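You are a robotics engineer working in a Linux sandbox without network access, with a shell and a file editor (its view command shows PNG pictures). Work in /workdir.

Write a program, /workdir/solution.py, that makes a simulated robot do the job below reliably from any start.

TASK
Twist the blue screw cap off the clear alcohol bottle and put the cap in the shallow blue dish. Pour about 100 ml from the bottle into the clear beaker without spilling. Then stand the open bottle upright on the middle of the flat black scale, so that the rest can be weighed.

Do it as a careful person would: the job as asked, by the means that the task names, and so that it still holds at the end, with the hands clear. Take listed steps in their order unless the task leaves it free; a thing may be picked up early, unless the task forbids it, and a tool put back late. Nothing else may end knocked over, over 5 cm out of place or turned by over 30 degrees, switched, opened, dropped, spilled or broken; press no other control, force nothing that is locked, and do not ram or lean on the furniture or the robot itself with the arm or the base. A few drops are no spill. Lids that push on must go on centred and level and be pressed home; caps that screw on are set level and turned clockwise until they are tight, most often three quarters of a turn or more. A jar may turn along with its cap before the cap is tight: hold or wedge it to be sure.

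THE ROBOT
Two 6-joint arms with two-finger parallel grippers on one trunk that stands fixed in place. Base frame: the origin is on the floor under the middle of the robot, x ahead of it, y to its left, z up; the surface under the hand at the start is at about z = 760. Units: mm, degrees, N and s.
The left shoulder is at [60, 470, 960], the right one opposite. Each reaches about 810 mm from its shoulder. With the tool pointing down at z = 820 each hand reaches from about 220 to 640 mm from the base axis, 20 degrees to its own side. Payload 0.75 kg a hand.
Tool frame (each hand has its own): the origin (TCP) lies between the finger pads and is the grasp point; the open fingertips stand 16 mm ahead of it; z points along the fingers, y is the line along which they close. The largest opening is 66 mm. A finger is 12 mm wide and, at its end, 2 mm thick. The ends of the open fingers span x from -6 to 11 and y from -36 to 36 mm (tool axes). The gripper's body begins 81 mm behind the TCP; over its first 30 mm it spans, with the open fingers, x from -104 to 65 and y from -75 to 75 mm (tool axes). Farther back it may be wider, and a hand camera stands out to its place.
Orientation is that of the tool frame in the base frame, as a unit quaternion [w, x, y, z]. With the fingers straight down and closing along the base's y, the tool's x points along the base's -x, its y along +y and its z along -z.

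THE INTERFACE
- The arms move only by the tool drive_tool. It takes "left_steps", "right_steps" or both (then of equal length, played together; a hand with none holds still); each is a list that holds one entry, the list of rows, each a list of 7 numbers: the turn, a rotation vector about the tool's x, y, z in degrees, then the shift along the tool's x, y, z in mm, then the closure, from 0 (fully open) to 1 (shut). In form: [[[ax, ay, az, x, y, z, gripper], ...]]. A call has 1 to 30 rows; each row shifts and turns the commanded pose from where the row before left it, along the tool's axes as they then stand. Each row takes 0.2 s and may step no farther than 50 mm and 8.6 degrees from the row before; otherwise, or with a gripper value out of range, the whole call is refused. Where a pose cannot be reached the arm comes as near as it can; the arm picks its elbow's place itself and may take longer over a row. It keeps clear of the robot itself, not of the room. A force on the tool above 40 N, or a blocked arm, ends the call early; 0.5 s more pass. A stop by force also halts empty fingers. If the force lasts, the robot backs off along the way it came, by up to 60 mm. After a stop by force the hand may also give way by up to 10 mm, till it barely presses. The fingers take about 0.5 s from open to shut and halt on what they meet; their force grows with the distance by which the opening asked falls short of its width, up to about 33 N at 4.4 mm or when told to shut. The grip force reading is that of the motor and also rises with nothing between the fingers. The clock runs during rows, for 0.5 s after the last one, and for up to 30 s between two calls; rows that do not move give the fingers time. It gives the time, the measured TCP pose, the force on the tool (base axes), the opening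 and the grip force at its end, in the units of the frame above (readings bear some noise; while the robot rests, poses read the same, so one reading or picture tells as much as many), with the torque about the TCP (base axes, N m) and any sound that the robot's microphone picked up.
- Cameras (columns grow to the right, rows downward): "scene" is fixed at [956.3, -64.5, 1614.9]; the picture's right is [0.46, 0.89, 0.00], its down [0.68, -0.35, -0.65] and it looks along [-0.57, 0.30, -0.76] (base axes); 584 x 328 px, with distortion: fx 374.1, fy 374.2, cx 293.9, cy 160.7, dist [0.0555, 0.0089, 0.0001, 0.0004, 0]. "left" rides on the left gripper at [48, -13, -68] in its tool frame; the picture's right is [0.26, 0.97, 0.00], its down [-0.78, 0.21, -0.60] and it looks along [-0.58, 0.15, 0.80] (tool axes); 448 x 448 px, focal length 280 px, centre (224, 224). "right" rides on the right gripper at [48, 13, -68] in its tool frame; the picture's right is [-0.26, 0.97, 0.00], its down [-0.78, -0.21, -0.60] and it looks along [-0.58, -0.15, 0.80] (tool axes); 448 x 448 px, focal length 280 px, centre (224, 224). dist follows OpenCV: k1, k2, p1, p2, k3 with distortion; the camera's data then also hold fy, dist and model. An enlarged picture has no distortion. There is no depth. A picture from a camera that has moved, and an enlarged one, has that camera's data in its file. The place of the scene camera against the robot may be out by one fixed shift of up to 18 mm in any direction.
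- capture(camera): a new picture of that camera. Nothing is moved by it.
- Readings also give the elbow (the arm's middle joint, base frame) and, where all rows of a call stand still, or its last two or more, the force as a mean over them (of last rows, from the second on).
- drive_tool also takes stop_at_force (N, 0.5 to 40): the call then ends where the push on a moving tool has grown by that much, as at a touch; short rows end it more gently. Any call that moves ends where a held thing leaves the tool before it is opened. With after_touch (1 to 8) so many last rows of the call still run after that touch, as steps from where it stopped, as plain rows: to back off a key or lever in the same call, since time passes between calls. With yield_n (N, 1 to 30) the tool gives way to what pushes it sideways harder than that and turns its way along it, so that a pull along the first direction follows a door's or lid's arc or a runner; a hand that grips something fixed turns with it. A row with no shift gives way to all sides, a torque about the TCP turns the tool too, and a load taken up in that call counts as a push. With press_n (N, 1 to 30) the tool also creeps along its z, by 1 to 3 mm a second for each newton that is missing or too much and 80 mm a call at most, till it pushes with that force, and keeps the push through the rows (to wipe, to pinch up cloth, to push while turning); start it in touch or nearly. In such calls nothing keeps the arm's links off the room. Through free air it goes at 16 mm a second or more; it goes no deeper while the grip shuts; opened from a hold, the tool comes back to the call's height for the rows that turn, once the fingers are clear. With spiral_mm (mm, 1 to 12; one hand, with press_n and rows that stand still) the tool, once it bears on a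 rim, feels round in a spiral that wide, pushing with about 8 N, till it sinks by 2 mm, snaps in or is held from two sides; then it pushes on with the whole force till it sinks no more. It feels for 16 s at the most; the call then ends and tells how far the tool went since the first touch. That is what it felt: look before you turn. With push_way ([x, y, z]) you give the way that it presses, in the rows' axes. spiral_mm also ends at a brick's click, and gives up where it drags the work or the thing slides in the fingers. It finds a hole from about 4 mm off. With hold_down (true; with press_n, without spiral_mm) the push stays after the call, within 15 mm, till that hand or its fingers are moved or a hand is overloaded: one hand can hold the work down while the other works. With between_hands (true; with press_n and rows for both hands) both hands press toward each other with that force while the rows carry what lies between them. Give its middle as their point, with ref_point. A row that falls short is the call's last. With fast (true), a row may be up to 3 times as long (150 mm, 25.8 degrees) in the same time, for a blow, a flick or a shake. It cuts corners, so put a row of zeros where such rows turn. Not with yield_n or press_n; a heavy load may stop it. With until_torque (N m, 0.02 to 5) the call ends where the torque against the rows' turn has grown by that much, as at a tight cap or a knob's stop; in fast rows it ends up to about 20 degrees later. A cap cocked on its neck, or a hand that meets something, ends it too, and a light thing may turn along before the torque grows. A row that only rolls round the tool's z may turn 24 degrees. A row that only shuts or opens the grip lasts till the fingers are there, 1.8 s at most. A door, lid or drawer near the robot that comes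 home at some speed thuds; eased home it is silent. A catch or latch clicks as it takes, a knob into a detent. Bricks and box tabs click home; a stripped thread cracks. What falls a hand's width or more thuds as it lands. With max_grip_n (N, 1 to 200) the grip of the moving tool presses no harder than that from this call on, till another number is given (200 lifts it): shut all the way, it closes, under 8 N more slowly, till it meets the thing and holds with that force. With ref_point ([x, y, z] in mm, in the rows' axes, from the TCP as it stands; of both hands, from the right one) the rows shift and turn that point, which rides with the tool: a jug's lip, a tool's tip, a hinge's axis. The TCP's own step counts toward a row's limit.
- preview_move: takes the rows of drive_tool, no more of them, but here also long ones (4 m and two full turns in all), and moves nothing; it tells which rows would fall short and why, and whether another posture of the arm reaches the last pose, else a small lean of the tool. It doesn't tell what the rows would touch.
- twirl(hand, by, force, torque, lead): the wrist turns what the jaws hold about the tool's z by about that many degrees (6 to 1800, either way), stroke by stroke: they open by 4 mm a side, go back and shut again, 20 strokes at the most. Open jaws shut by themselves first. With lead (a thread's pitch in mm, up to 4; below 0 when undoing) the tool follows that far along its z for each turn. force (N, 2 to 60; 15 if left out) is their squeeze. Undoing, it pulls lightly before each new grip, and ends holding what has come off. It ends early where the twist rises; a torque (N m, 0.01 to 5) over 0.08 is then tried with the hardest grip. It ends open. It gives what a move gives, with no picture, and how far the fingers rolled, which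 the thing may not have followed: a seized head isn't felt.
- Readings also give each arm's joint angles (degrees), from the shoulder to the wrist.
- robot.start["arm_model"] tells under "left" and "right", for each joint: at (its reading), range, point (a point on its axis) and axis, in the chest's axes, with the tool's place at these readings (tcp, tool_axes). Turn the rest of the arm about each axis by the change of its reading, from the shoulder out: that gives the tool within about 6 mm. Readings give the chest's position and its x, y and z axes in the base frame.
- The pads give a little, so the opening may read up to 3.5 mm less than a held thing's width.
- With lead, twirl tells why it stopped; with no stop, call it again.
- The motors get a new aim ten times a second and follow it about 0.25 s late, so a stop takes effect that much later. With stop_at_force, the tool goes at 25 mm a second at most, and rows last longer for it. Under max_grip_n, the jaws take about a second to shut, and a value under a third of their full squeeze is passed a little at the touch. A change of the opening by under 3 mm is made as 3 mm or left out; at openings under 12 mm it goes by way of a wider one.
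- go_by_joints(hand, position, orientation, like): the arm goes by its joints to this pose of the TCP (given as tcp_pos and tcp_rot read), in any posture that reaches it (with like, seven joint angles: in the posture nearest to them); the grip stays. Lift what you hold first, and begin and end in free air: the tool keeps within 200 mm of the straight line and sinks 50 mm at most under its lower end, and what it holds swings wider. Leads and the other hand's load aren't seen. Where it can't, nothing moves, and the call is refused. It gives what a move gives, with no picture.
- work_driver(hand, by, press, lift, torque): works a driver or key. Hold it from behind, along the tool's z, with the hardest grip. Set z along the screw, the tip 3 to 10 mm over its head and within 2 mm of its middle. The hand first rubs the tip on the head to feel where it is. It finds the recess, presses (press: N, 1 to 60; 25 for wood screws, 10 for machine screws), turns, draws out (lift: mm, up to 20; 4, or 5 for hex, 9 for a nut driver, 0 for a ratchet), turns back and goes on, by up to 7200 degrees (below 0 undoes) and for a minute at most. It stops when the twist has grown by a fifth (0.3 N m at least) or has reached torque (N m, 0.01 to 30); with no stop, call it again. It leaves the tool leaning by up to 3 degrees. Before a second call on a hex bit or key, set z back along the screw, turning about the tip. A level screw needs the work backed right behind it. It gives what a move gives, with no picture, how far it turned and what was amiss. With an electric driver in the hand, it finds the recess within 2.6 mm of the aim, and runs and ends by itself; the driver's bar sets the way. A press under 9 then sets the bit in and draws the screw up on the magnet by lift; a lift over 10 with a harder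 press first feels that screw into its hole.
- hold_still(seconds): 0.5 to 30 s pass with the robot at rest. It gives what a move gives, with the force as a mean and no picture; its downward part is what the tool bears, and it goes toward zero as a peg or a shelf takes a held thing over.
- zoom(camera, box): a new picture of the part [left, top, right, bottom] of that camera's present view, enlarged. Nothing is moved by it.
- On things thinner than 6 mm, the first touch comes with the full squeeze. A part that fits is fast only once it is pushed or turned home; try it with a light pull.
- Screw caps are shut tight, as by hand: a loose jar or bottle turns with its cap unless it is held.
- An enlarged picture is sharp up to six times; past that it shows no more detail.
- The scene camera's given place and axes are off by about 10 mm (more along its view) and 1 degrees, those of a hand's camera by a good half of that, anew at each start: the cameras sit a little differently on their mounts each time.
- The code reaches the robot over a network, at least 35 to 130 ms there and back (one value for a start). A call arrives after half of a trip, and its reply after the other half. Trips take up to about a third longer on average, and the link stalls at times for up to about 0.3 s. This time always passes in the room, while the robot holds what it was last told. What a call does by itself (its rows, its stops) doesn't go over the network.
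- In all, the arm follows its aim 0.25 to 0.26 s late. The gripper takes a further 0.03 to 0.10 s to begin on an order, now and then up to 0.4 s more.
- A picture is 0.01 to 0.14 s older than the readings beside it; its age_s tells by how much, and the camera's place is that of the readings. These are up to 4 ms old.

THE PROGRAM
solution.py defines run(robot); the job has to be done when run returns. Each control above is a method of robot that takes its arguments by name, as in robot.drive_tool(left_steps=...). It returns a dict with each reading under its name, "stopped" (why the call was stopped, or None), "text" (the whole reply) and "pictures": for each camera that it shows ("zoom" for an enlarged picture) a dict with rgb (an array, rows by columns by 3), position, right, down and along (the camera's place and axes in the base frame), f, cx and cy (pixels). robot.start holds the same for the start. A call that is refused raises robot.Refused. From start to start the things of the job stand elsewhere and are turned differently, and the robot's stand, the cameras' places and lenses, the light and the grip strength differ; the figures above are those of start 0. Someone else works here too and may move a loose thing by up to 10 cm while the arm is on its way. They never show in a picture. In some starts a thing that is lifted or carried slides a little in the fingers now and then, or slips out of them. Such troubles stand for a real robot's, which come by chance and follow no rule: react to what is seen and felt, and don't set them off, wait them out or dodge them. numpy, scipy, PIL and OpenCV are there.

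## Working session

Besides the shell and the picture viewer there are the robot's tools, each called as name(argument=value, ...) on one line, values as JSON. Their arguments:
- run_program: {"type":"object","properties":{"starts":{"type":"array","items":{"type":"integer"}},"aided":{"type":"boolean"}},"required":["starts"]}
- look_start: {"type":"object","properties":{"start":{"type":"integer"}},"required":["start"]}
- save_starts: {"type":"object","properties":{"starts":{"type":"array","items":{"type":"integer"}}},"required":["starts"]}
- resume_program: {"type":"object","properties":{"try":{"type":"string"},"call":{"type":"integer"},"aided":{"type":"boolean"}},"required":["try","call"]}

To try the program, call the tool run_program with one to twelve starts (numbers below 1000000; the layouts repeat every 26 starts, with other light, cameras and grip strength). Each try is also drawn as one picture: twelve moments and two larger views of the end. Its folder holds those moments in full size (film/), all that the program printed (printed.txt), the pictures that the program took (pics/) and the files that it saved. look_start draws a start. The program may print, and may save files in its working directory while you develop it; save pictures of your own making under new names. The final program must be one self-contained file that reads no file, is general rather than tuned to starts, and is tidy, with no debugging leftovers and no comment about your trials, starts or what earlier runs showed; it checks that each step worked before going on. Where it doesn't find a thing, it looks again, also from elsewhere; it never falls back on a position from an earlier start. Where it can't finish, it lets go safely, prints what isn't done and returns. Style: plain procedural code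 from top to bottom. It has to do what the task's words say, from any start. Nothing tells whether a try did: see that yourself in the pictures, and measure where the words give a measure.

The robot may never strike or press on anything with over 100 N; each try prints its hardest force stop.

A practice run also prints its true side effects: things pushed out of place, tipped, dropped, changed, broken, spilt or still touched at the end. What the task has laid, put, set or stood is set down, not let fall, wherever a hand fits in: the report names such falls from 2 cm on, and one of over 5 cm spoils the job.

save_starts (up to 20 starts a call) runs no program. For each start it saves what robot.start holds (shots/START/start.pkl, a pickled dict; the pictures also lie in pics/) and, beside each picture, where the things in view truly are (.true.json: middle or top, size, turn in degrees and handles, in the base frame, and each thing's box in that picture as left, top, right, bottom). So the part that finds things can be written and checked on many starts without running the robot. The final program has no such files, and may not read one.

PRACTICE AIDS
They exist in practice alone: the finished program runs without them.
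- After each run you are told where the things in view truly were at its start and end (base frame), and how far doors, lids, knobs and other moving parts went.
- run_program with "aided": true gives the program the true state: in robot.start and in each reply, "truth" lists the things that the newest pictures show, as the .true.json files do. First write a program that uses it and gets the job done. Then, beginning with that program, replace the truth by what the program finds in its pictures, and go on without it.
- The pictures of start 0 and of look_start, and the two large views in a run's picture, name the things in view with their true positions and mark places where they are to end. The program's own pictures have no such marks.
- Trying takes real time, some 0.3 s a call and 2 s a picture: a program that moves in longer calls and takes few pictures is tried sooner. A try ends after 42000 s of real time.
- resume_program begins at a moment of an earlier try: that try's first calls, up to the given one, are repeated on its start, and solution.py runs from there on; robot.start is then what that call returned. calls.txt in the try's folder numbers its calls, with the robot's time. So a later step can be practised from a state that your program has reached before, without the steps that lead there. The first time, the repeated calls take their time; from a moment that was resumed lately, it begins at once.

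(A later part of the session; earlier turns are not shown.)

```bash
cd /workdir; cat src/a_head.py; cat src/b_motion.py
```

```text
"""Uncap the alcohol bottle, put the cap in the dish, pour 100 ml into the beaker, stand the bottle on the scale.

The left hand lifts the bottle by its cap and hands it to the right hand, which keeps it until it stands on the scale.
The left hand turns the cap off, lays it in the dish and from then on serves as the eye.
An arm's readings are off by centimetres, so every approach is steered by what a hand camera sees.
Units are mm and degrees. A "pose" is a pair of a position and a rotation matrix.
"""
from collections import namedtuple
from types import SimpleNamespace

import cv2
import numpy as np
from scipy.optimize import least_squares
from scipy.spatial.transform import Rotation

UP = np.array([0.0, 0.0, 1.0])
LEVEL = np.eye(3)
TABLE = 760.0
CLEAR_H, LOOKOUT_H = 1040.0, 1110.0  # with its TCP and its camera this high, the left hand is above everything

# The robot
SHOULDER = {"left": np.array([60.0, 470.0, 960.0]), "right": np.array([60.0, -470.0, 960.0])}
MIRROR = {"left": -1, "right": 1}
UPPER_ARM, ELBOW_OFFSET, FOREARM, HAND, LONGEST = 300.0, 59.5, 300.0, 199.7, 598.0
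JOINT_RANGE = np.array([[-175, -104, 2, -175, -105, -175], [175, 70, 178, 175, 126, 175]], float)
SLACK = np.array([[0.2, 2.2, 0.75, 0.3, 0.7, 0.3], [-0.2, 0.0, -0.1, -0.3, -0.15, -0.3]])  # lag when falling, rising
LOAD_LAG = np.array([0, 0.7, 0.35, 0, 0.2, 0])  # what the bottle's weight adds to it
OPENING = 66.0
PAST_FINGERS, PAST_CAP = [-0.31, 0.14, 0.94], [-0.15, 0.13, 0.98]  # clear lines of sight of the left camera, tool axes

# The things; heights are from each thing's foot
BODY_R, LABEL_LOW, BAND_LOW, BAND_HIGH = 34.0, 39.1, 99.7, 115.0
RING_R, RING_H, MOUTH_R, MOUTH_H = 16.7, 170.9, 14.0, 188.0
CAP_R, CAP_LOW, CAP_TOP = 16.8, 175.0, 191.0
DISH_R, DISH_H, DISH_FLOOR = 61.0, 24.0, 4.0
BEAKER_R, BEAKER_H, BEAKER_FLOOR, RIM_R, SPOUT = 33.5, 94.0, 1.0, 34.2, 3.8
SCALE_LONG, SCALE_WIDE, SCALE_H, PAN_SHIFT = 220.0, 170.0, 18.0, 18.0
DISPLAY_NEAR, DISPLAY_FAR, DISPLAY_HALF = -98.0, -73.5, 30.0

# The way the job is done
LIFT_H, TWIST_H = 183.0, 192.5  # the left TCP on the bottle's axis, to lift the bottle and to turn only its cap
GRIP_H, GRIP_DEPTH = 110.0, 10.0  # the right hand holds the bottle at this height, this far behind its TCP
MEETING = np.array([305.0, 95.0, TABLE + 80])  # the bottle's foot while both hands work on it
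ASIDE = np.array([380.0, -260.0, TABLE + 150])  # the bottle's foot while the left hand needs the room
STROKE, PITCH = 160.0, 3.3  # how far the wrist rolls to either side, and how far the cap rises in a full turn
POUR_WAY, DRY_TILT = -10.0, 48.0  # the azimuth in which the bottle is tipped, and a tilt at which nothing runs out
WANTED_ML, ENOUGH_ML = 100.0, 95.5  # the rest still runs while the bottle is tipped back
ML_PER_DEGREE = 16.0  # a degree more of tilt lets less than this run out
ML_PER_MM, LEVELS = 3.27, np.arange(-6, 42, 0.2)  # the beaker's graduation, and the heights at which it is read

Sighting = namedtuple("Sighting", "pos rot match")  # a thing's foot and axes, and how well its outline fitted
me = SimpleNamespace()  # the robot, its latest reading, its commands and what it has seen


class Trouble(Exception):
    """A step did not work."""


# ---------------------------------------------------------------- geometry

def unit(v):
    return np.asarray(v, float) / max(np.linalg.norm(v), 1e-9)


def turn(vector):
    return Rotation.from_rotvec(np.asarray(vector, float), degrees=True).as_matrix()


def turn_of(rot):
    return Rotation.from_matrix(rot).as_rotvec(degrees=True)


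def heading(azimuth):
    return turn(UP * azimuth)[:, 0]


def azimuth_of(v):
    return np.degrees(np.arctan2(v[1], v[0]))


def gap(a, b):
    """Distance along the table."""
    return np.linalg.norm((np.asarray(a) - b)[:2])


def swing(a, b):
    """The shortest rotation that takes the direction a to b."""
    axis = np.cross(a, b)
    return turn(unit(axis) * np.degrees(np.arctan2(np.linalg.norm(axis), a @ b)))


def pointing(azimuth, pitch):
    """A tool that points `pitch` below level, with level jaws and its camera underneath."""
    return turn(UP * azimuth) @ turn([0, 90 + pitch, 0])


# ---------------------------------------------------------------- moving the arms

def pose(hand):
    w, x, y, z = me.reading[hand + "_tcp_rot"]
    return np.array(me.reading[hand + "_tcp_pos"], float), Rotation.from_quat([x, y, z, w]).as_matrix()


def width(hand):
    return me.reading[hand + "_gripper_width"]


def holds(hand):
    """Whether the left hand has the cap, or the right hand the bottle, between its fingers."""
    return me.closure[hand] == 1 and (abs(width(hand) - 2 * CAP_R) < 6 if hand == "left" else width(hand) > 50)


def joints_for(hand, pos, rot, bent=None):
    """The six joint angles of a pose. At work the left wrist is bent down (1) and the right one up (-1)."""
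    wrist = pos - HAND * rot[:, 2] - SHOULDER[hand]
    upper, crook = np.hypot(UPPER_ARM, ELBOW_OFFSET), np.arctan2(ELBOW_OFFSET, UPPER_ARM)
    bend = np.arccos(np.clip((wrist @ wrist - upper ** 2 - FOREARM ** 2) / (2 * upper * FOREARM), -1, 0.95))
    lift = np.arctan2(gap(wrist, 0), wrist[2]) - np.arctan2(FOREARM * np.sin(bend), upper + FOREARM * np.cos(bend))
    rest = (turn(UP * azimuth_of(wrist)) @ turn([0, np.degrees(lift + bend), 0])).T @ rot
    mirror, bent = MIRROR[hand], bent or -MIRROR[hand]
    return np.degrees([mirror * np.arctan2(wrist[1], wrist[0]), lift - crook, bend + crook,
                       mirror * np.arctan2(bent * rest[1, 2], bent * rest[0, 2]),
                       bent * np.arccos(np.clip(rest[2, 2], -1, 1)),
                       mirror * np.arctan2(bent * rest[2, 1], -bent * rest[2, 0])])


def pose_for(hand, joints):
    about_z = UP * MIRROR[hand]
    upper = turn(about_z * joints[0]) @ turn([0, joints[1], 0])
    fore = upper @ turn([0, joints[2], 0])
    rot = fore @ turn(about_z * joints[3]) @ turn([0, joints[4], 0]) @ turn(about_z * joints[5])
    return SHOULDER[hand] + upper @ [ELBOW_OFFSET, 0, UPPER_ARM] + FOREARM * fore[:, 2] + HAND * rot[:, 2], rot


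def reachable(hand, pos, rot, spare=0.0):
    joints = joints_for(hand, pos, rot)
    stretch = np.linalg.norm(pos - HAND * rot[:, 2] - SHOULDER[hand])
    return stretch < LONGEST - spare and np.all((joints > JOINT_RANGE[0] + 3) & (joints < JOINT_RANGE[1] - 3))


def between(start, end, step, degrees):
    """Evenly spaced poses after `start`, up to `end`."""
    rotation = turn_of(start[1].T @ end[1])
    count = int(np.ceil(max(np.linalg.norm(end[0] - start[0]) / step, np.linalg.norm(rotation) / degrees, 1e-3)))
    shares = np.arange(1, count + 1) / count
    return [(start[0] + (end[0] - start[0]) * share, start[1] @ turn(rotation * share)) for share in shares]


def give_up_move(hand):
    me.aim = {each: pose(each) for each in SHOULDER}
    raise Trouble(f"the {hand} arm did not get through ({me.reading['stopped'] or 'out of reach'})")


def drive(hand, aims):
    """Command these poses, one a row."""
    rows = []
    for pos, rot in aims:
        last_pos, last_rot = me.aim[hand]
        rows.append(np.r_[turn_of(last_rot.T @ rot), last_rot.T @ (pos - last_pos), me.closure[hand]].tolist())
        me.aim[hand] = (pos, rot)
    for first in range(0, len(rows), 30):
        me.reading = me.robot.drive_tool(**{hand + "_steps": [rows[first:first + 30]]})
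        if me.reading["stopped"] or "short" in me.reading["text"]:
            give_up_move(hand)


def go(hand, *path, step=25.0, degrees=5.0, learn=True, settle=True):
    """Pass through poses in straight lines.

    Each joint is commanded ahead by its slack, which is learnt on the way. To settle, the command
    returns to the middle of the slack, where the arm neither creeps nor sags under a new load.
    """
    waypoints, load = [pose(hand), *path], LOAD_LAG * (me.loaded == hand)
    held, aim = joints_for(hand, *pose(hand)), joints_for(hand, *me.aim[hand])
    way, aims, (falling, rising) = np.zeros(6), [me.aim[hand]], me.slack[hand]
    for start, end in zip(waypoints, waypoints[1:]):
        for target in between(start, end, step, degrees):
            wanted = joints_for(hand, *target)
            moves = np.abs(wanted - held) > 0.08
            way[moves], held[moves] = np.sign(wanted - held)[moves], wanted[moves]
            aim = np.where(moves, wanted - load - np.where(way > 0, rising, falling), aim)
            aims += between(aims[-1], pose_for(hand, aim), 45, 8)
    if settle:
        aims += 2 * aims[-1:] + between(aims[-1], pose_for(hand, held - load - (falling + rising) / 2), 45, 8)
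    drive(hand, aims[1:])
    if settle and learn:
        lag = joints_for(hand, *pose(hand)) - aim - load
        rising[way > 0], falling[way < 0] = lag[way > 0], lag[way < 0]


def reach(hand, pos, rot, within=1.5, tries=3, step=25.0):
    for _ in range(tries):
        go(hand, (pos, rot), step=step)
        if np.linalg.norm(pose(hand)[0] - pos) < within and np.linalg.norm(turn_of(pose(hand)[1].T @ rot)) < 1:
            return


def jump(hand, pos, rot, bent=None):
    """A long move through free air, by the joints."""
    x, y, z, w = Rotation.from_matrix(rot).as_quat().tolist()
    me.reading = me.robot.go_by_joints(hand=hand, position=pos.tolist(), orientation=[w, x, y, z],
                                       like=np.insert(joints_for(hand, pos, rot, bent), 2, 0).tolist())
    me.aim[hand] = (pos, rot)
    if me.reading["stopped"]:
        give_up_move(hand)


def set_grip(hand, closure):
    me.closure[hand] = closure
    drive(hand, [me.aim[hand]])


def roll_left(strokes, rise=0.0):
    """Roll the left hand by so many strokes, clockwise from behind, rising by `rise` in a full turn."""
    pos, rot = pose("left")
    angles = np.sign(strokes) * STROKE * np.arange(1, abs(strokes) + 1)
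    go("left", *[(pos - rise * abs(a) / 360 * rot[:, 2], rot @ turn(UP * a)) for a in angles], degrees=7, learn=False)


def set_down(hand, pos, rot):
    """Lower what the hand holds, from this pose on, until it rests on something, and let go."""
    for depth in range(0, 45, 4):
        go(hand, (pos - UP * depth, rot), step=4, learn=False)
        if pose(hand)[0][2] > pos[2] - depth + 6:
            break
    set_grip(hand, 0)
    if me.loaded == hand:
        me.loaded = None


def raise_left():
    """Draw the left hand back along its fingers, then up to where it is clear of everything."""
    pos, rot = pose("left")
    pos = pos - 55 * rot[:, 2] + UP * 8
    inward = heading(azimuth_of(SHOULDER["left"] - pos))
    go("left", (pos, rot), (pos + max(CLEAR_H - pos[2], 0) * (UP + 0.4 * inward), rot), learn=False)


def withdraw_right():
    """Slide the open right hand up to the bottle's shoulder, which its tips can pass, and take it away."""
    set_grip("right", 0)
    pos, rot = pose("right")
    if pos[2] < CLEAR_H:
        up = rot @ me.held[:, 2]
        go("right", (pos + 48 * up, rot), step=8, learn=False)
        go("right", (pos + 50 * up - 90 * rot[:, 2], rot), (pos + 130 * up - 130 * rot[:, 2], rot))
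    park("right")


def park(hand, azimuth=0, pitch=28):
    jump(hand, SHOULDER[hand] + 340 * heading(azimuth) + UP * 170, pointing(azimuth, pitch), bent=1)
```

```bash
cd /workdir; cat src/e_steps.py; cat src/f_run.py
```

```text
# ---------------------------------------------------------------- taking the bottle

def on_axis(thing, height):
    return thing.pos + height * thing.rot[:, 2]


def aligned(thing, rot):
    """An orientation that is meant for an upright thing, leaned as the thing is seen to lean."""
    return swing(UP, thing.rot[:, 2]) @ rot


def close_in(thing, outline, height, rot, standoffs):
    """Steer the left hand along its fingers onto the cap, looking on the way, and shut it at `height`."""
    for standoff in standoffs:
        reach("left", on_axis(thing, height) - standoff * rot[:, 2], rot, within=1.5 + standoff / 10)
        thing = look(picture("left"), outline, thing, 7 + 0.3 * standoff, enough=0.55)
    reach("left", on_axis(thing, height), rot)
    set_grip("left", 1)
    if not holds("left"):
        raise Trouble("the left hand missed the cap")
    return thing


def pinch_cap(thing, outline, height):
    """Take the cap from as steeply above as the left hand reaches."""
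    azimuth, above = azimuth_of(thing.pos - SHOULDER["left"]), on_axis(thing, height + 60)
    pitch = next((p for p in range(90, 45, -5) if reachable("left", above, pointing(azimuth, p), 45)), 45)
    return close_in(thing, outline, height, aligned(thing, pointing(azimuth, pitch)), (50, 22, 0))


def take_by_cap():
    pinch_cap(find("bottle"), cap_outline, LIFT_H)
    me.pickup, me.loaded = pose("left"), "left"


def carry_to_meeting():
    (start, rot), pos = me.pickup, pose("left")[0]
    azimuth, meeting = azimuth_of(start - SHOULDER["left"]), MEETING + UP * (start[2] - TABLE)
    path = [(meeting, turn(UP * (azimuth_of(meeting - SHOULDER["left"]) - azimuth)) @ rot)]
    if pos[2] < start[2] + 20:
        reach("left", pos + UP * 30, rot, within=5, step=12)
    if gap(pos, start) < 20:
        path.insert(0, (start - 15 * heading(azimuth) + UP * (meeting[2] - start[2]), rot))
    go("left", *path, step=15)


def grip_body(bottle, outline):
    """The body is wider than the jaws: they pass round the shoulder, slide down and hold it behind their tips."""
    azimuth, seen_by_left = azimuth_of(bottle.pos - SHOULDER["right"]), bottle
    jump("right", on_axis(bottle, 165) - 190 * heading(azimuth), pointing(azimuth, 20))
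    for height, ahead, pitch, wide, lean in ((85, -135, 24, 50, 4), (148, -65, 10, 15, 3),
                                             (155, -15, 4, 10, 0.5), (153, GRIP_DEPTH, 4, 8, 0.5)):
        rot = aligned(bottle, pointing(azimuth, pitch))
        reach("right", on_axis(bottle, height) + ahead * rot[:, 2], rot, within=1 + abs(ahead) / 15)
        seen = locate(picture("right"), outline, bottle.pos, bottle.rot, wide, 0.7 * wide, lean)
        if seen.match > 0.42:
            bottle = seen
        elif ahead < -BODY_R:
            raise Trouble("the right hand does not see the bottle")
    reach("right", on_axis(bottle, 148) + GRIP_DEPTH * rot[:, 2], rot, within=1)
    reach("right", on_axis(bottle, GRIP_H) + GRIP_DEPTH * rot[:, 2], rot, within=3, tries=2, step=6)
    set_grip("right", 1)
    if not holds("right"):
        raise Trouble("the right hand missed the bottle")
    me.held = pose("right")[1].T @ aligned(bottle, turn(UP * azimuth))
    me.shift = held_point() - on_axis(seen_by_left, GRIP_H)
    me.loaded = "right"
    go("right", pose("right"), learn=False)


def hand_over():
    carry_to_meeting()
    grip_body(Sighting(pose("left")[0] - UP * LIFT_H, LEVEL, 1), bottle_outline)
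    set_grip("left", 0)
    raise_left()


def take_open_bottle():
    bottle = find("open bottle")
    grip_body(bottle, open_outline)
    reach("right", *upright_at(bottle.pos + UP * 45, bottle), within=6, step=12)
    wait_over_scale()


def held_point():
    pos, rot = pose("right")
    return pos - GRIP_DEPTH * rot[:, 2]


def held_bottle():
    """Where the left camera is to expect the bottle in the right hand."""
    rot = pose("right")[1] @ me.held
    return Sighting(held_point() - me.shift - GRIP_H * rot[:, 2], rot, 1)


def see_held_bottle(outline, wide):
    """Measure the held bottle with the left camera, which takes up both arms' errors and any sliding in the jaws."""
    pic = picture("left", on_axis(held_bottle(), 115), 90 + wide)
    before = held_bottle()
    bottle = look(pic, outline, before, wide, 3, enough=0.35)
    me.held = pose("right")[1].T @ swing(before.rot[:, 2], bottle.rot[:, 2]) @ before.rot
    me.shift = held_point() - on_axis(bottle, GRIP_H)
    return held_bottle()


def holding(foot, axes):
    """The right tool's pose that brings the bottle to this pose."""
    rot = axes @ me.held.T
    return foot + GRIP_H * axes[:, 2] + me.shift + GRIP_DEPTH * rot[:, 2], rot


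def upright_at(foot, ground):
    return holding(foot, aligned(ground, turn(UP * azimuth_of(foot - SHOULDER["right"]))))


def pan_of(scale, height=0.0):
    return scale.pos + scale.rot @ [PAN_SHIFT, 0, SCALE_H + height]


def wait_over_scale():
    reach("right", *upright_at(pan_of(me.seen["scale"], 36), me.seen["scale"]), within=6, step=15)


# ---------------------------------------------------------------- the cap

def capped(bottle):
    """Whether the bottle's top is blue, as seen from above."""
    pic = picture("left", on_axis(bottle, CAP_TOP), 40)
    top = np.array([on_axis(bottle, CAP_TOP - 4) + 7 * heading(angle) for angle in range(0, 360, 30)])
    return np.median(sample(pic["navy"], project(pic, top)[None])) > 18


def look_at_held_bottle(outline):
    bottle = held_bottle()
    go("left", viewpoint(on_axis(bottle, 150), azimuth_of(bottle.pos - SHOULDER["left"]), 58, 210))
    return see_held_bottle(outline, 25)


def unscrew():
    """A short stroke loosens the cap and a long one frees it, so the fingers need not let go of a free cap."""
    bottle = look_at_held_bottle(bottle_outline)
    if not capped(bottle):
        return me.done.add("uncap")
    along_axis = aligned(bottle, pointing(azimuth_of(bottle.pos - SHOULDER["left"]), 90))
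    bottle = close_in(bottle, cap_outline, TWIST_H, along_axis, (45, 20, 0))
    roll_left(-1, PITCH)
    for _ in range(3):
        set_grip("left", 0)
        roll_left(2)
        bottle = look(picture("left"), cap_outline, bottle, 14, enough=0.4)
        bottle = close_in(bottle, cap_outline, TWIST_H, pose("left")[1], ())
        roll_left(-2, PITCH)
        pos, rot = pose("left")
        apart = pos[2] - held_point()[2]
        go("left", (pos - 20 * rot[:, 2], rot), step=5, learn=False)
        if not holds("left"):
            raise Trouble("the left hand lost the cap")
        if pose("left")[0][2] - held_point()[2] > apart + 9:
            me.done.add("uncap")
            reach("left", pos - 45 * rot[:, 2], rot, within=6)
            return wait_over_scale()
        go("left", (pos, rot), step=5, learn=False)
    raise Trouble("the cap does not come loose")


def pick_up_cap():
    if holds("right"):
        bottle = held_bottle()
        go("right", upright_at(bottle.pos + UP * (ASIDE - bottle.pos), me.seen["scale"]),
           upright_at(ASIDE, me.seen["scale"]), step=15)
    pinch_cap(find("cap"), loose_cap_outline, TWIST_H - CAP_LOW + 3)
    raise_left()


def over_dish(dish):
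    """Where the left tool lets go of the cap. It comes in low from the near side, below what overhangs the dish."""
    azimuth = azimuth_of(dish.pos - SHOULDER["left"])
    for pitch, inset in [(p, 12) for p in range(55, 30, -5)] + [(35, i) for i in range(15, 45, 5)]:
        rot = aligned(dish, pointing(azimuth, pitch))
        lowest = (TWIST_H - CAP_LOW) * np.sin(np.radians(pitch)) + CAP_R * np.cos(np.radians(pitch))
        pos = on_axis(dish, DISH_FLOOR + lowest + inset / 4) - 12 * heading(0) - inset * heading(azimuth)
        if reachable("left", pos, rot, spare=5):
            return pos, rot
    raise Trouble("the dish is out of the left hand's reach")


def place_cap():
    dish = find("dish")
    for standoff, wide in ((150, 25), (70, 12), (25, 8)):
        pos, rot = over_dish(dish)
        reach("left", pos - standoff * rot[:, 2] + UP * standoff / 5, rot, within=standoff / 8)
        dish = look(picture("left"), dish_outline, dish, wide, 2)
    reach("left", *over_dish(dish), within=2.5, tries=2, step=8)
    set_grip("left", 0.25)
    pos, rot = pose("left")
    reach("left", pos + UP * 16 - 3 * rot[:, 2], rot, within=5, step=5)
    raise_left()
    set_grip("left", 0)
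    check_cap()


def check_cap():
    """The cap shows as a dark blue patch in the pale dish, whichever way up it lies."""
    dish = find("dish")
    pic = picture("left", on_axis(dish, 12), 80)
    grid = np.array([[x, y, 12] for x in range(-50, 51, 2) for y in range(-50, 51, 2) if np.hypot(x, y) < 50])
    navy = sample(pic["navy"], project(pic, grid @ dish.rot.T + dish.pos)[None])
    if np.mean(navy > np.median(navy) + 14) < 0.04:
        raise Trouble("the cap is not in the dish")
    me.done.add("cap")


# ---------------------------------------------------------------- pouring

def tilted(beaker, tilt, back=0.0):
    """The right tool's pose for the bottle tilted over the beaker, its lip as low as its foot and the rim allow."""
    ground = aligned(beaker, turn(UP * POUR_WAY))
    axes = ground @ turn([0, tilt, 0])
    lip_over_foot = MOUTH_H * np.cos(np.radians(tilt)) + (BODY_R - MOUTH_R) * np.sin(np.radians(tilt))
    lip = beaker.pos + ground @ [-14 - back, 0, max(BEAKER_H + 24, lip_over_foot + 36) + 0.25 * back]
    return holding(lip - axes @ [MOUTH_R, 0, MOUTH_H], axes @ turn(UP * 70))


def watch(beaker):
    """Put the left camera where it sees the beaker and the pouring bottle from the side."""
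    target = on_axis(beaker, BEAKER_H) - 50 * heading(POUR_WAY)
    for more in range(14):
        pos, rot = viewpoint(target, -72 + 2 * more, 27, 235 + 9 * more)
        if reachable("left", pos, rot, spare=10):
            return go("left", (pos, rot))
    raise Trouble("the left hand can't get near enough to watch the beaker")


def see_beaker(beaker, wide, enough=0.55):
    me.seen["beaker"] = look(picture("left", on_axis(beaker, 50), 135), beaker_outline, beaker, wide, 2, enough)
    return me.seen["beaker"]


def volume_in(beaker):
    """Read the beaker's near wall, or give 0 if it shows no level.

    Going up, the wall turns brighter along the liquid's bottom and first turns darker along its level.
    """
    pic = picture("left", on_axis(beaker, 25), 75)
    brightness = 100 * np.log(pic["rgb"].mean(2, dtype=np.float32) + 20)
    facing, across = azimuth_of(beaker.rot.T @ (pic["position"] - beaker.pos)), np.linspace(-1.1, 1.1, 67)
    ring = np.array([(BEAKER_R - 0.9) * heading(facing + 30 * share) for share in across])
    brighter = darker = np.zeros(len(LEVELS))
    for slope in np.linspace(-1.5, 1.5, 13):
        for bow in (0, 0.3, 0.6, 0.9):
            points = ring + UP * (LEVELS[:, None] + slope * across - bow * across ** 2)[..., None]
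            wall = sample(brightness, project(pic, points @ beaker.rot.T + beaker.pos))
            change = np.gradient(cv2.GaussianBlur(wall, (0, 0), 2, sigmaY=1), axis=0)
            low, high = np.percentile(change, (30, 70), axis=1)
            brighter, darker = np.maximum(brighter, low), np.maximum(darker, -high)
    lines = np.flatnonzero((darker > 1) & (LEVELS > 5))
    if not len(lines):
        return 0.0
    level = LEVELS[lines[0] + np.argmax(darker[lines[0]:lines[0] + 6])]
    bottom = LEVELS[np.argmax(brighter * np.exp(-((LEVELS - BEAKER_FLOOR) / 2) ** 2))]
    return ML_PER_MM * (level - bottom)


def await_level(beaker):
    """Watch the beaker until it holds enough, or until the stream has ended and the liquid lies still."""
    readings = [0.0, 0.0]
    for _ in range(15):
        me.reading = me.robot.hold_still(seconds=0.5)
        readings.append(min(volume_in(beaker), me.poured + 85))  # a first puddle's edge can pass for a high level
        if min(readings[-2:]) > ENOUGH_ML or (min(readings[-3:]) > 0 and np.ptp(readings[-3:]) < 2):
            break
    volume = np.median(readings[-3:])
    if volume == 0 and me.poured > 30:
        raise Trouble("the level in the beaker is no longer to be seen")
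    me.poured = volume


def run_in(beaker):
    """Each bit of tilt lets a portion run out. The portions shrink with what is still missing."""
    me.tilt = max(DRY_TILT, me.tilt - 4)
    while me.poured <= ENOUGH_ML:
        me.tilt += np.clip((WANTED_ML - me.poured) / ML_PER_DEGREE, 0.4, 3) if me.poured else 1.5
        if me.tilt > 95 or not holds("right"):
            raise Trouble(f"only about {me.poured:.0f} ml came into the beaker")
        go("right", tilted(beaker, me.tilt), step=15, degrees=4, settle=False)
        if me.poured or volume_in(beaker):
            await_level(beaker)
    go("right", tilted(beaker, me.tilt - 15), tilted(beaker, DRY_TILT), degrees=7.5)


def bring_to_beaker():
    beaker = find("beaker")
    watch(beaker)
    beaker = see_beaker(beaker, 30)
    go("right", tilted(beaker, 18, 100), tilted(beaker, 36, 50), step=15, degrees=4)
    see_held_bottle(open_outline, 40)
    for tilt in (42, DRY_TILT):
        go("right", tilted(beaker, tilt), step=10, degrees=3)
        see_held_bottle(open_outline, 12)
    beaker = see_beaker(beaker, 12)
    reach("right", *tilted(beaker, DRY_TILT), within=3, step=10)
    return beaker


def pour():
    beaker = bring_to_beaker()
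    while me.poured < ENOUGH_ML - 3:
        run_in(beaker)
        await_level(beaker)
    me.done.add("pour")
    print(f"About {me.poured:.0f} ml are in the beaker.")
    leave_beaker()
    raise_left()


def leave_beaker():
    tilt = np.degrees(np.arccos(held_bottle().rot[2, 2]))
    way_out = [tilted(me.seen["beaker"], t, back) for t, back in ((42, 0), (36, 50), (18, 100)) if t < tilt]
    if way_out:
        go("right", *way_out, step=15, degrees=4)
    wait_over_scale()


# ---------------------------------------------------------------- the scale

def stand_on_scale():
    scale = find("scale")
    for height, wide in ((36, 30), (15, 12)):
        see_held_bottle(open_outline, wide)
        reach("right", *upright_at(pan_of(scale, height), scale), within=2.5, tries=2, step=12)
    scale = look(picture("left", on_axis(scale, SCALE_H), 200), scale_outline, scale, 8, 0.3)
    see_held_bottle(open_outline, 10)
    set_down("right", *upright_at(pan_of(scale, 5), scale))
    withdraw_right()
    me.seen["open bottle"] = Sighting(pan_of(scale), scale.rot, 1)
    check_bottle()


def check_bottle():
    scale = find("scale")
    bottle = spot("left", "open bottle", pan_of(scale), 40)
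    if bottle.match < 0.5 or gap(bottle.pos, pan_of(scale)) > 22:
        raise Trouble("the bottle does not stand on the middle of the scale")
    me.done.add("scale")


# ---------------------------------------------------------------- the job

GOALS = {"find": "find the bottle, the dish, the beaker and the scale", "uncap": "twist the cap off",
         "cap": "put the cap in the dish", "pour": "pour 100 ml into the beaker",
         "scale": "stand the bottle on the scale"}


def next_step():
    """What is to be done now, given what is done and what the hands hold."""
    if "find" not in me.done:
        return survey
    if "uncap" not in me.done:
        return unscrew if holds("right") else hand_over if holds("left") else take_by_cap
    if "cap" not in me.done:
        return place_cap if holds("left") else pick_up_cap
    if not holds("right"):
        return take_open_bottle
    return stand_on_scale if "pour" in me.done else pour


def back_off():
    """After a mishap: keep hold of what is carried, bring the bottle upright and take the hands away."""
    for hand in SHOULDER:
        go(hand, pose(hand), learn=False)
    if me.loaded and not holds(me.loaded):
        me.loaded = None
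    if not holds("right"):
        withdraw_right()
    elif "cap" in me.done:
        leave_beaker()
    if me.loaded != "left":
        if not (holds("left") and "uncap" in me.done):
            set_grip("left", 0)
        raise_left()
    for hand in SHOULDER:
        if holds(hand):
            jump(hand, *me.aim[hand])


def let_go():
    """Set down what the hands still hold: the left one where the bottle first stood, the right one on the scale."""
    if holds("left"):
        pos, rot = me.pickup
        go("left", (pos + UP * 75, rot), step=15)
        pos = pos + UP * (12 if me.loaded == "left" else 12 + TWIST_H - CAP_LOW - LIFT_H)
        go("left", (pos, rot), step=15)
        set_down("left", pos, rot)
        raise_left()
    if holds("right"):
        wait_over_scale()
        set_down("right", *upright_at(pan_of(me.seen["scale"], 15), me.seen["scale"]))
        withdraw_right()


def attempt(step):
    try:
        step()
        return True
    except (Trouble, me.robot.Refused) as trouble:
        print(f"{step.__name__}: {trouble}")
        return False


def run(robot):
    me.robot, me.reading, me.loaded = robot, robot.start, None
    me.aim = {hand: pose(hand) for hand in SHOULDER}
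    me.closure = {hand: 0 for hand in SHOULDER}
    me.slack = {hand: SLACK.copy() for hand in SHOULDER}
    me.held, me.shift, me.ground = pointing(0, 0).T, np.zeros(3), LEVEL
    me.poured, me.tilt = 0.0, DRY_TILT
    me.view, me.mount_error, me.seen, me.done = {}, {}, {}, set()
    note_cameras(robot.start["pictures"])

    mishaps = []
    while len(me.done) < len(GOALS):
        step = next_step()
        if attempt(step):
            continue
        mishaps.append(step)
        attempt(back_off) or attempt(back_off)
        if mishaps.count(step) > 3:
            attempt(let_go) or attempt(let_go)
            print("Not done:", "; ".join(text for goal, text in GOALS.items() if goal not in me.done))
            return
    park("left")
    print("Done.")
```

```bash
cd /workdir; sed -n '/-- pouring/,/-- the scale/p' src_bak4/e_steps.py; grep -n "ML\|POUR" src_bak4/a_head.py; cat dev/hook.py; cat pv.sh; cat mk2.sh
```

```text
# ---------------------------------------------------------------- pouring

def tilted(beaker, tilt, back=0.0):
    """The right tool's pose for the bottle tilted over the beaker, its lip as low as its foot and the rim allow."""
    ground = aligned(beaker, turn(UP * POUR_WAY))
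    axes = ground @ turn([0, tilt, 0])
    lip_over_foot = MOUTH_H * np.cos(np.radians(tilt)) + (BODY_R - MOUTH_R) * np.sin(np.radians(tilt))
    lip = beaker.pos + ground @ [-14 - back, 0, max(BEAKER_H + 24, lip_over_foot + 36) + 0.25 * back]
    return holding(lip - axes @ [MOUTH_R, 0, MOUTH_H], axes @ turn(UP * 70))


def watch(beaker):
    """Put the left camera where it sees the beaker and the pouring bottle from the side."""
    target = on_axis(beaker, BEAKER_H) - 50 * heading(POUR_WAY)
    for more in range(14):
        pos, rot = viewpoint(target, -72 + 2 * more, 27, 235 + 9 * more)
        if reachable("left", pos, rot, spare=10):
            return go("left", (pos, rot))
    raise Trouble("the left hand can't get near enough to watch the beaker")


def see_beaker(beaker, wide, enough=0.55):
    me.seen["beaker"] = look(picture("left", on_axis(beaker, 50), 135), beaker_outline, beaker, wide, 2, enough)
    return me.seen["beaker"]


def far_wall(beaker):
    """A new picture of the beaker's far wall, unrolled: one row for each of LEVELS."""
    pic = picture("left", on_axis(beaker, 45), 75)
    away = azimuth_of(beaker.rot.T @ (beaker.pos - pic["position"]))
    ring = np.array([(BEAKER_R - 0.9) * heading(away + angle) for angle in range(-54, 55, 2)])
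    points = (ring + LEVELS[:, None, None] * UP) @ beaker.rot.T + beaker.pos
    return sample(pic["rgb"].astype(np.float32), project(pic, points))


def volume_in(beaker, empty):
    """Above the liquid, the wall between the drops still looks as it did when empty; below, none of it does."""
    wall, dry = far_wall(beaker), LEVELS > 40
    gain = np.median(wall[..., 1] / (empty[..., 1] + 1), axis=1)  # exposure and shadows, row by row
    gain = np.clip(gain, np.median(gain[dry]) - 0.05, np.median(gain[dry]) + 0.05)[:, None, None]
    change = cv2.GaussianBlur(np.minimum(wall, 255 * gain) - np.minimum(empty * gain, 255), (0, 0), 1.5)
    least = np.percentile(np.linalg.norm(change, axis=2), 20, axis=1)
    wet = np.clip(least / (2 * np.percentile(least[dry], 30) + 1.5) - 1, -0.4, 0.8)
    depth = LEVELS[np.argmax(np.cumsum(wet))] - BEAKER_FLOOR
    return ML_PER_MM * depth if depth > 3 else 0.0


def run_in(beaker, empty, tilt, flow):
    """Tip the bottle on for a thin, steady stream until, with what is still to run, there is enough. Gives the tilt."""
    readings = []
    for _ in range(120):
        volume = volume_in(beaker, empty)
        if volume > 0:
            readings.append((me.reading["time"], volume))
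            times, volumes = np.array(readings[-3:]).T
            if len(readings) > 1:
                flow = np.clip(np.polyfit(times - times[-1], volumes, 1)[0], 0, 24)
            volume = np.mean(volumes + flow * (times[-1] - times))
        if tilt > 100 or volume + 0.7 * flow >= WANTED_ML:
            break
        if volume == 0 or flow < min(11, (WANTED_ML - volume) / 3):
            tilt += 1.3 if readings else 2.5
            go("right", tilted(beaker, tilt), settle=False)
        else:
            me.reading = me.robot.hold_still(seconds=0.5)
    return tilt


def pour():
    beaker = find("beaker")
    watch(beaker)
    beaker = see_beaker(beaker, 30)
    go("right", tilted(beaker, 18, 100), tilted(beaker, 36, 50), step=15, degrees=4)
    see_held_bottle(open_outline, 40)
    for tilt in (42, DRY_TILT):
        go("right", tilted(beaker, tilt), step=10, degrees=3)
        see_held_bottle(open_outline, 12)
    beaker = see_beaker(beaker, 12)
    reach("right", *tilted(beaker, DRY_TILT), within=3, step=10)
    empty, tilt = far_wall(beaker), DRY_TILT
    for portion in range(4):
        go("right", tilted(beaker, tilt), step=15, degrees=4, settle=False)
        tilt = run_in(beaker, empty, tilt, flow=0 if portion else 15) - 3
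        go("right", tilted(beaker, tilt - 12), tilted(beaker, DRY_TILT), degrees=7.5)
        me.reading = me.robot.hold_still(seconds=1.5)
        volume = volume_in(beaker, empty)
        if volume > 0.9 * WANTED_ML:
            break
    else:
        raise Trouble(f"only about {volume:.0f} ml came into the beaker")
    print(f"About {volume:.0f} ml are in the beaker.")
    me.done.add("pour")
    leave_beaker()
    raise_left()


def leave_beaker():
    tilt = np.degrees(np.arccos(held_bottle().rot[2, 2]))
    way_out = [tilted(me.seen["beaker"], t, back) for t, back in ((42, 0), (36, 50), (18, 100)) if t < tilt]
    if way_out:
        go("right", *way_out, step=15, degrees=4)
    wait_over_scale()


# ---------------------------------------------------------------- the scale
46:POUR_WAY, DRY_TILT = -10.0, 48.0  # the azimuth in which the bottle is tipped, and a tilt at which nothing runs out
47:WANTED_ML, ML_PER_MM = 100.0, 3.45  # the beaker's graduation


# dev hooks
import pickle, inspect
np.set_printoptions(precision=1, suppress=True, linewidth=200)
DEV = SimpleNamespace(n=0, truth={}, verbose=True)
def _ri(v): return np.round(np.asarray(v)).astype(int)
class _Robot:
    def __init__(s, r): s.r = r; s.start = r.start; s.Refused = r.Refused; s.calls = 0
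    def __getattr__(s, k):
        def f(**kw):
            s.calls += 1
            r = getattr(s.r, k)(**kw)
            if r.get("pictures"):
                for t in r.get("truth") or []: DEV.truth[t["name"]] = t
            elif r.get("truth"):
                for t in r["truth"]: DEV.truth[t["name"]] = t
            extra = [l for l in r["text"].split("\n") if not l.startswith(("left_", "right_", "time", "chest")) and "joints allow" not in l]
            extra = [l for l in extra if not l.startswith(("stops so far", "stopped in"))]
            if extra and not r.get("pictures"): print("   TEXT", extra)
            return r
        return f
def tru():
    return " ".join(f"{n[:4]}{_ri(t['centre'])}/{t['tilt']}" for n in ("alcohol bottle", "lid") for t in [DEV.truth.get(n)] if t)
def _who(): return next((f.function for f in inspect.stack(0)[2:] if f.function not in ("go", "jump", "set_grip", "reach", "look", "spot", "<genexpr>", "hints")), "")
_locate, _go, _jump, _set_grip = locate, go, jump, set_grip
def overlay(pic, items):
    im = pic["rgb"].copy(); m = pic["free"] < 0.5; im[m] = im[m] // 2 + np.array([40, 0, 40], np.uint8)
    for o, f in items:
        for u, v in strokes_in_picture(pic, o, f.pos, f.rot)[1]:
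            if abs(u) < 2000 and abs(v) < 2000: cv2.circle(im, (int(u + .5), int(v + .5)), 1, (0, 255, 0) if f.match > .55 else (255, 0, 0), -1)
    return im
def locate(pic, outline, pos, *a, **k):
    f = _locate(pic, outline, pos, *a, **k)
    if pic["grey"].shape[1] == 448 or f.match > .5:
        DEV.n += 1; cv2.imwrite(f"fit_{DEV.n:02d}_{outline.__name__[:-8]}.jpg", overlay(pic, [(outline, f)])[:, :, ::-1])
        if pic["grey"].shape[1] == 448: pickle.dump(({k: pic[k] for k in ("position", "right", "down", "along", "f", "cx", "cy")}, me.robot.calls, pic["free"] > .5, outline.__name__, pos, a, k, tuple(f), _who()), open(f"see_{DEV.n:02d}.pkl", "wb"))
        print(f"#{me.robot.calls} see {DEV.n} {_who()} {outline.__name__[:-8]} m={f.match:.2f} pos={_ri(f.pos)} d={f.pos - pos} lean={f.rot[:2, 2] * 57.3}")
    return f
def _say(tag, hand, target):
    p, R = pose(hand); r = me.reading
    print(f"#{me.robot.calls} {tag} {_who()} t={r['time']:.0f} {hand[0]} {_ri(p)} miss={_ri(p - target[0])} {np.linalg.norm(turn_of(R @ target[1].T)):.1f} F={_ri(r[hand + '_force'])} w={width(hand):.1f} {tru()}")
def go(hand, *path, **k):
    try: _go(hand, *path, **k)
    finally: _say("go", hand, path[-1])
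def jump(hand, pos, rot, **k):
    try: _jump(hand, pos, rot, **k)
    finally: _say("jump", hand, (pos, rot))
def set_grip(hand, c):
    _set_grip(hand, c); _say(f"grip{c}", hand, pose(hand))
def dump(tag, **extra):
    pickle.dump((me.robot.calls, {k: (v if k != "seen" else {n: tuple(s) for n, s in v.items()}) for k, v in vars(me).items() if k not in ("robot", "reading", "view")} | {"view": {c: dict(v, rgb=np.zeros(v["rgb"].shape[:2] + (0,))) for c, v in me.view.items()}}, {k: tuple(v) for k, v in extra.items()}), open(f"state_{tag}.pkl", "wb"))
    print("STATE", tag, me.robot.calls)

import sys as _sys
_print = print
def print(*a, **k):
    with open("log.txt", "a") as f: _print(*a, **k, file=f)
def restore(robot, blob):
    import base64
    n, st, extra = pickle.loads(base64.b64decode(blob))
    me.robot = _Robot(robot); me.robot.calls = n
    me.poured, me.tilt = 0.0, DRY_TILT
    for k, v in st.items(): setattr(me, k, v)
    me.seen = {k: Sighting(*v) for k, v in me.seen.items()}; me.reading = robot.start
    return {k: Sighting(*v) for k, v in extra.items()}

_volume_in, _attempt, _run, _picture = volume_in, attempt, run, picture
def volume_in(beaker):
    v = _volume_in(beaker); k = np.degrees(np.arccos(held_bottle().rot[:, 2] @ beaker.rot[:, 2]))
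    print(f"#{me.robot.calls} vol t={me.reading['time']:.2f} {v:.0f} tilt {me.tilt:.1f} {k:.1f}"); return v
def attempt(step):
    print("STEP", step.__name__); dump(f"{me.robot.calls:03d}_{step.__name__}")
    ok = _attempt(step)
    if not ok: _print("MISHAP", step.__name__, me.robot.calls); print("MISHAP")
    if ok and step is stand_on_scale:
        s = me.seen["scale"]; cv2.imwrite("display.jpg", picture("left", s.pos + s.rot @ [-85, 0, 18], 50)["rgb"][:, :, ::-1])
    return ok
def run(robot):
    if "BLOB" not in globals(): return _run(_Robot(robot))
    restore(robot, BLOB); fails = 0
    while len(me.done) < len(GOALS) and fails < 3:
        if not attempt(next_step()): fails += 1; attempt(back_off)
#!/bin/sh
# usage: pv.sh rundir... : volume readings by tilt
for d in "$@"; do printf "== %s " ${d#runs/}; grep -E 'About|Done|Not done|^[a-z_]+: ' $d/log.txt | cut -c1-90 | tr '\n' ';'; grep ' vol ' $d/log.txt | awk '$4>0{on=1} on{if($6!=t){printf "\n   %s(%s):",$6,$7;t=$6} printf " %s",$4} END{print ""}'; done
cat src/*.py "$@" > solution.py
```

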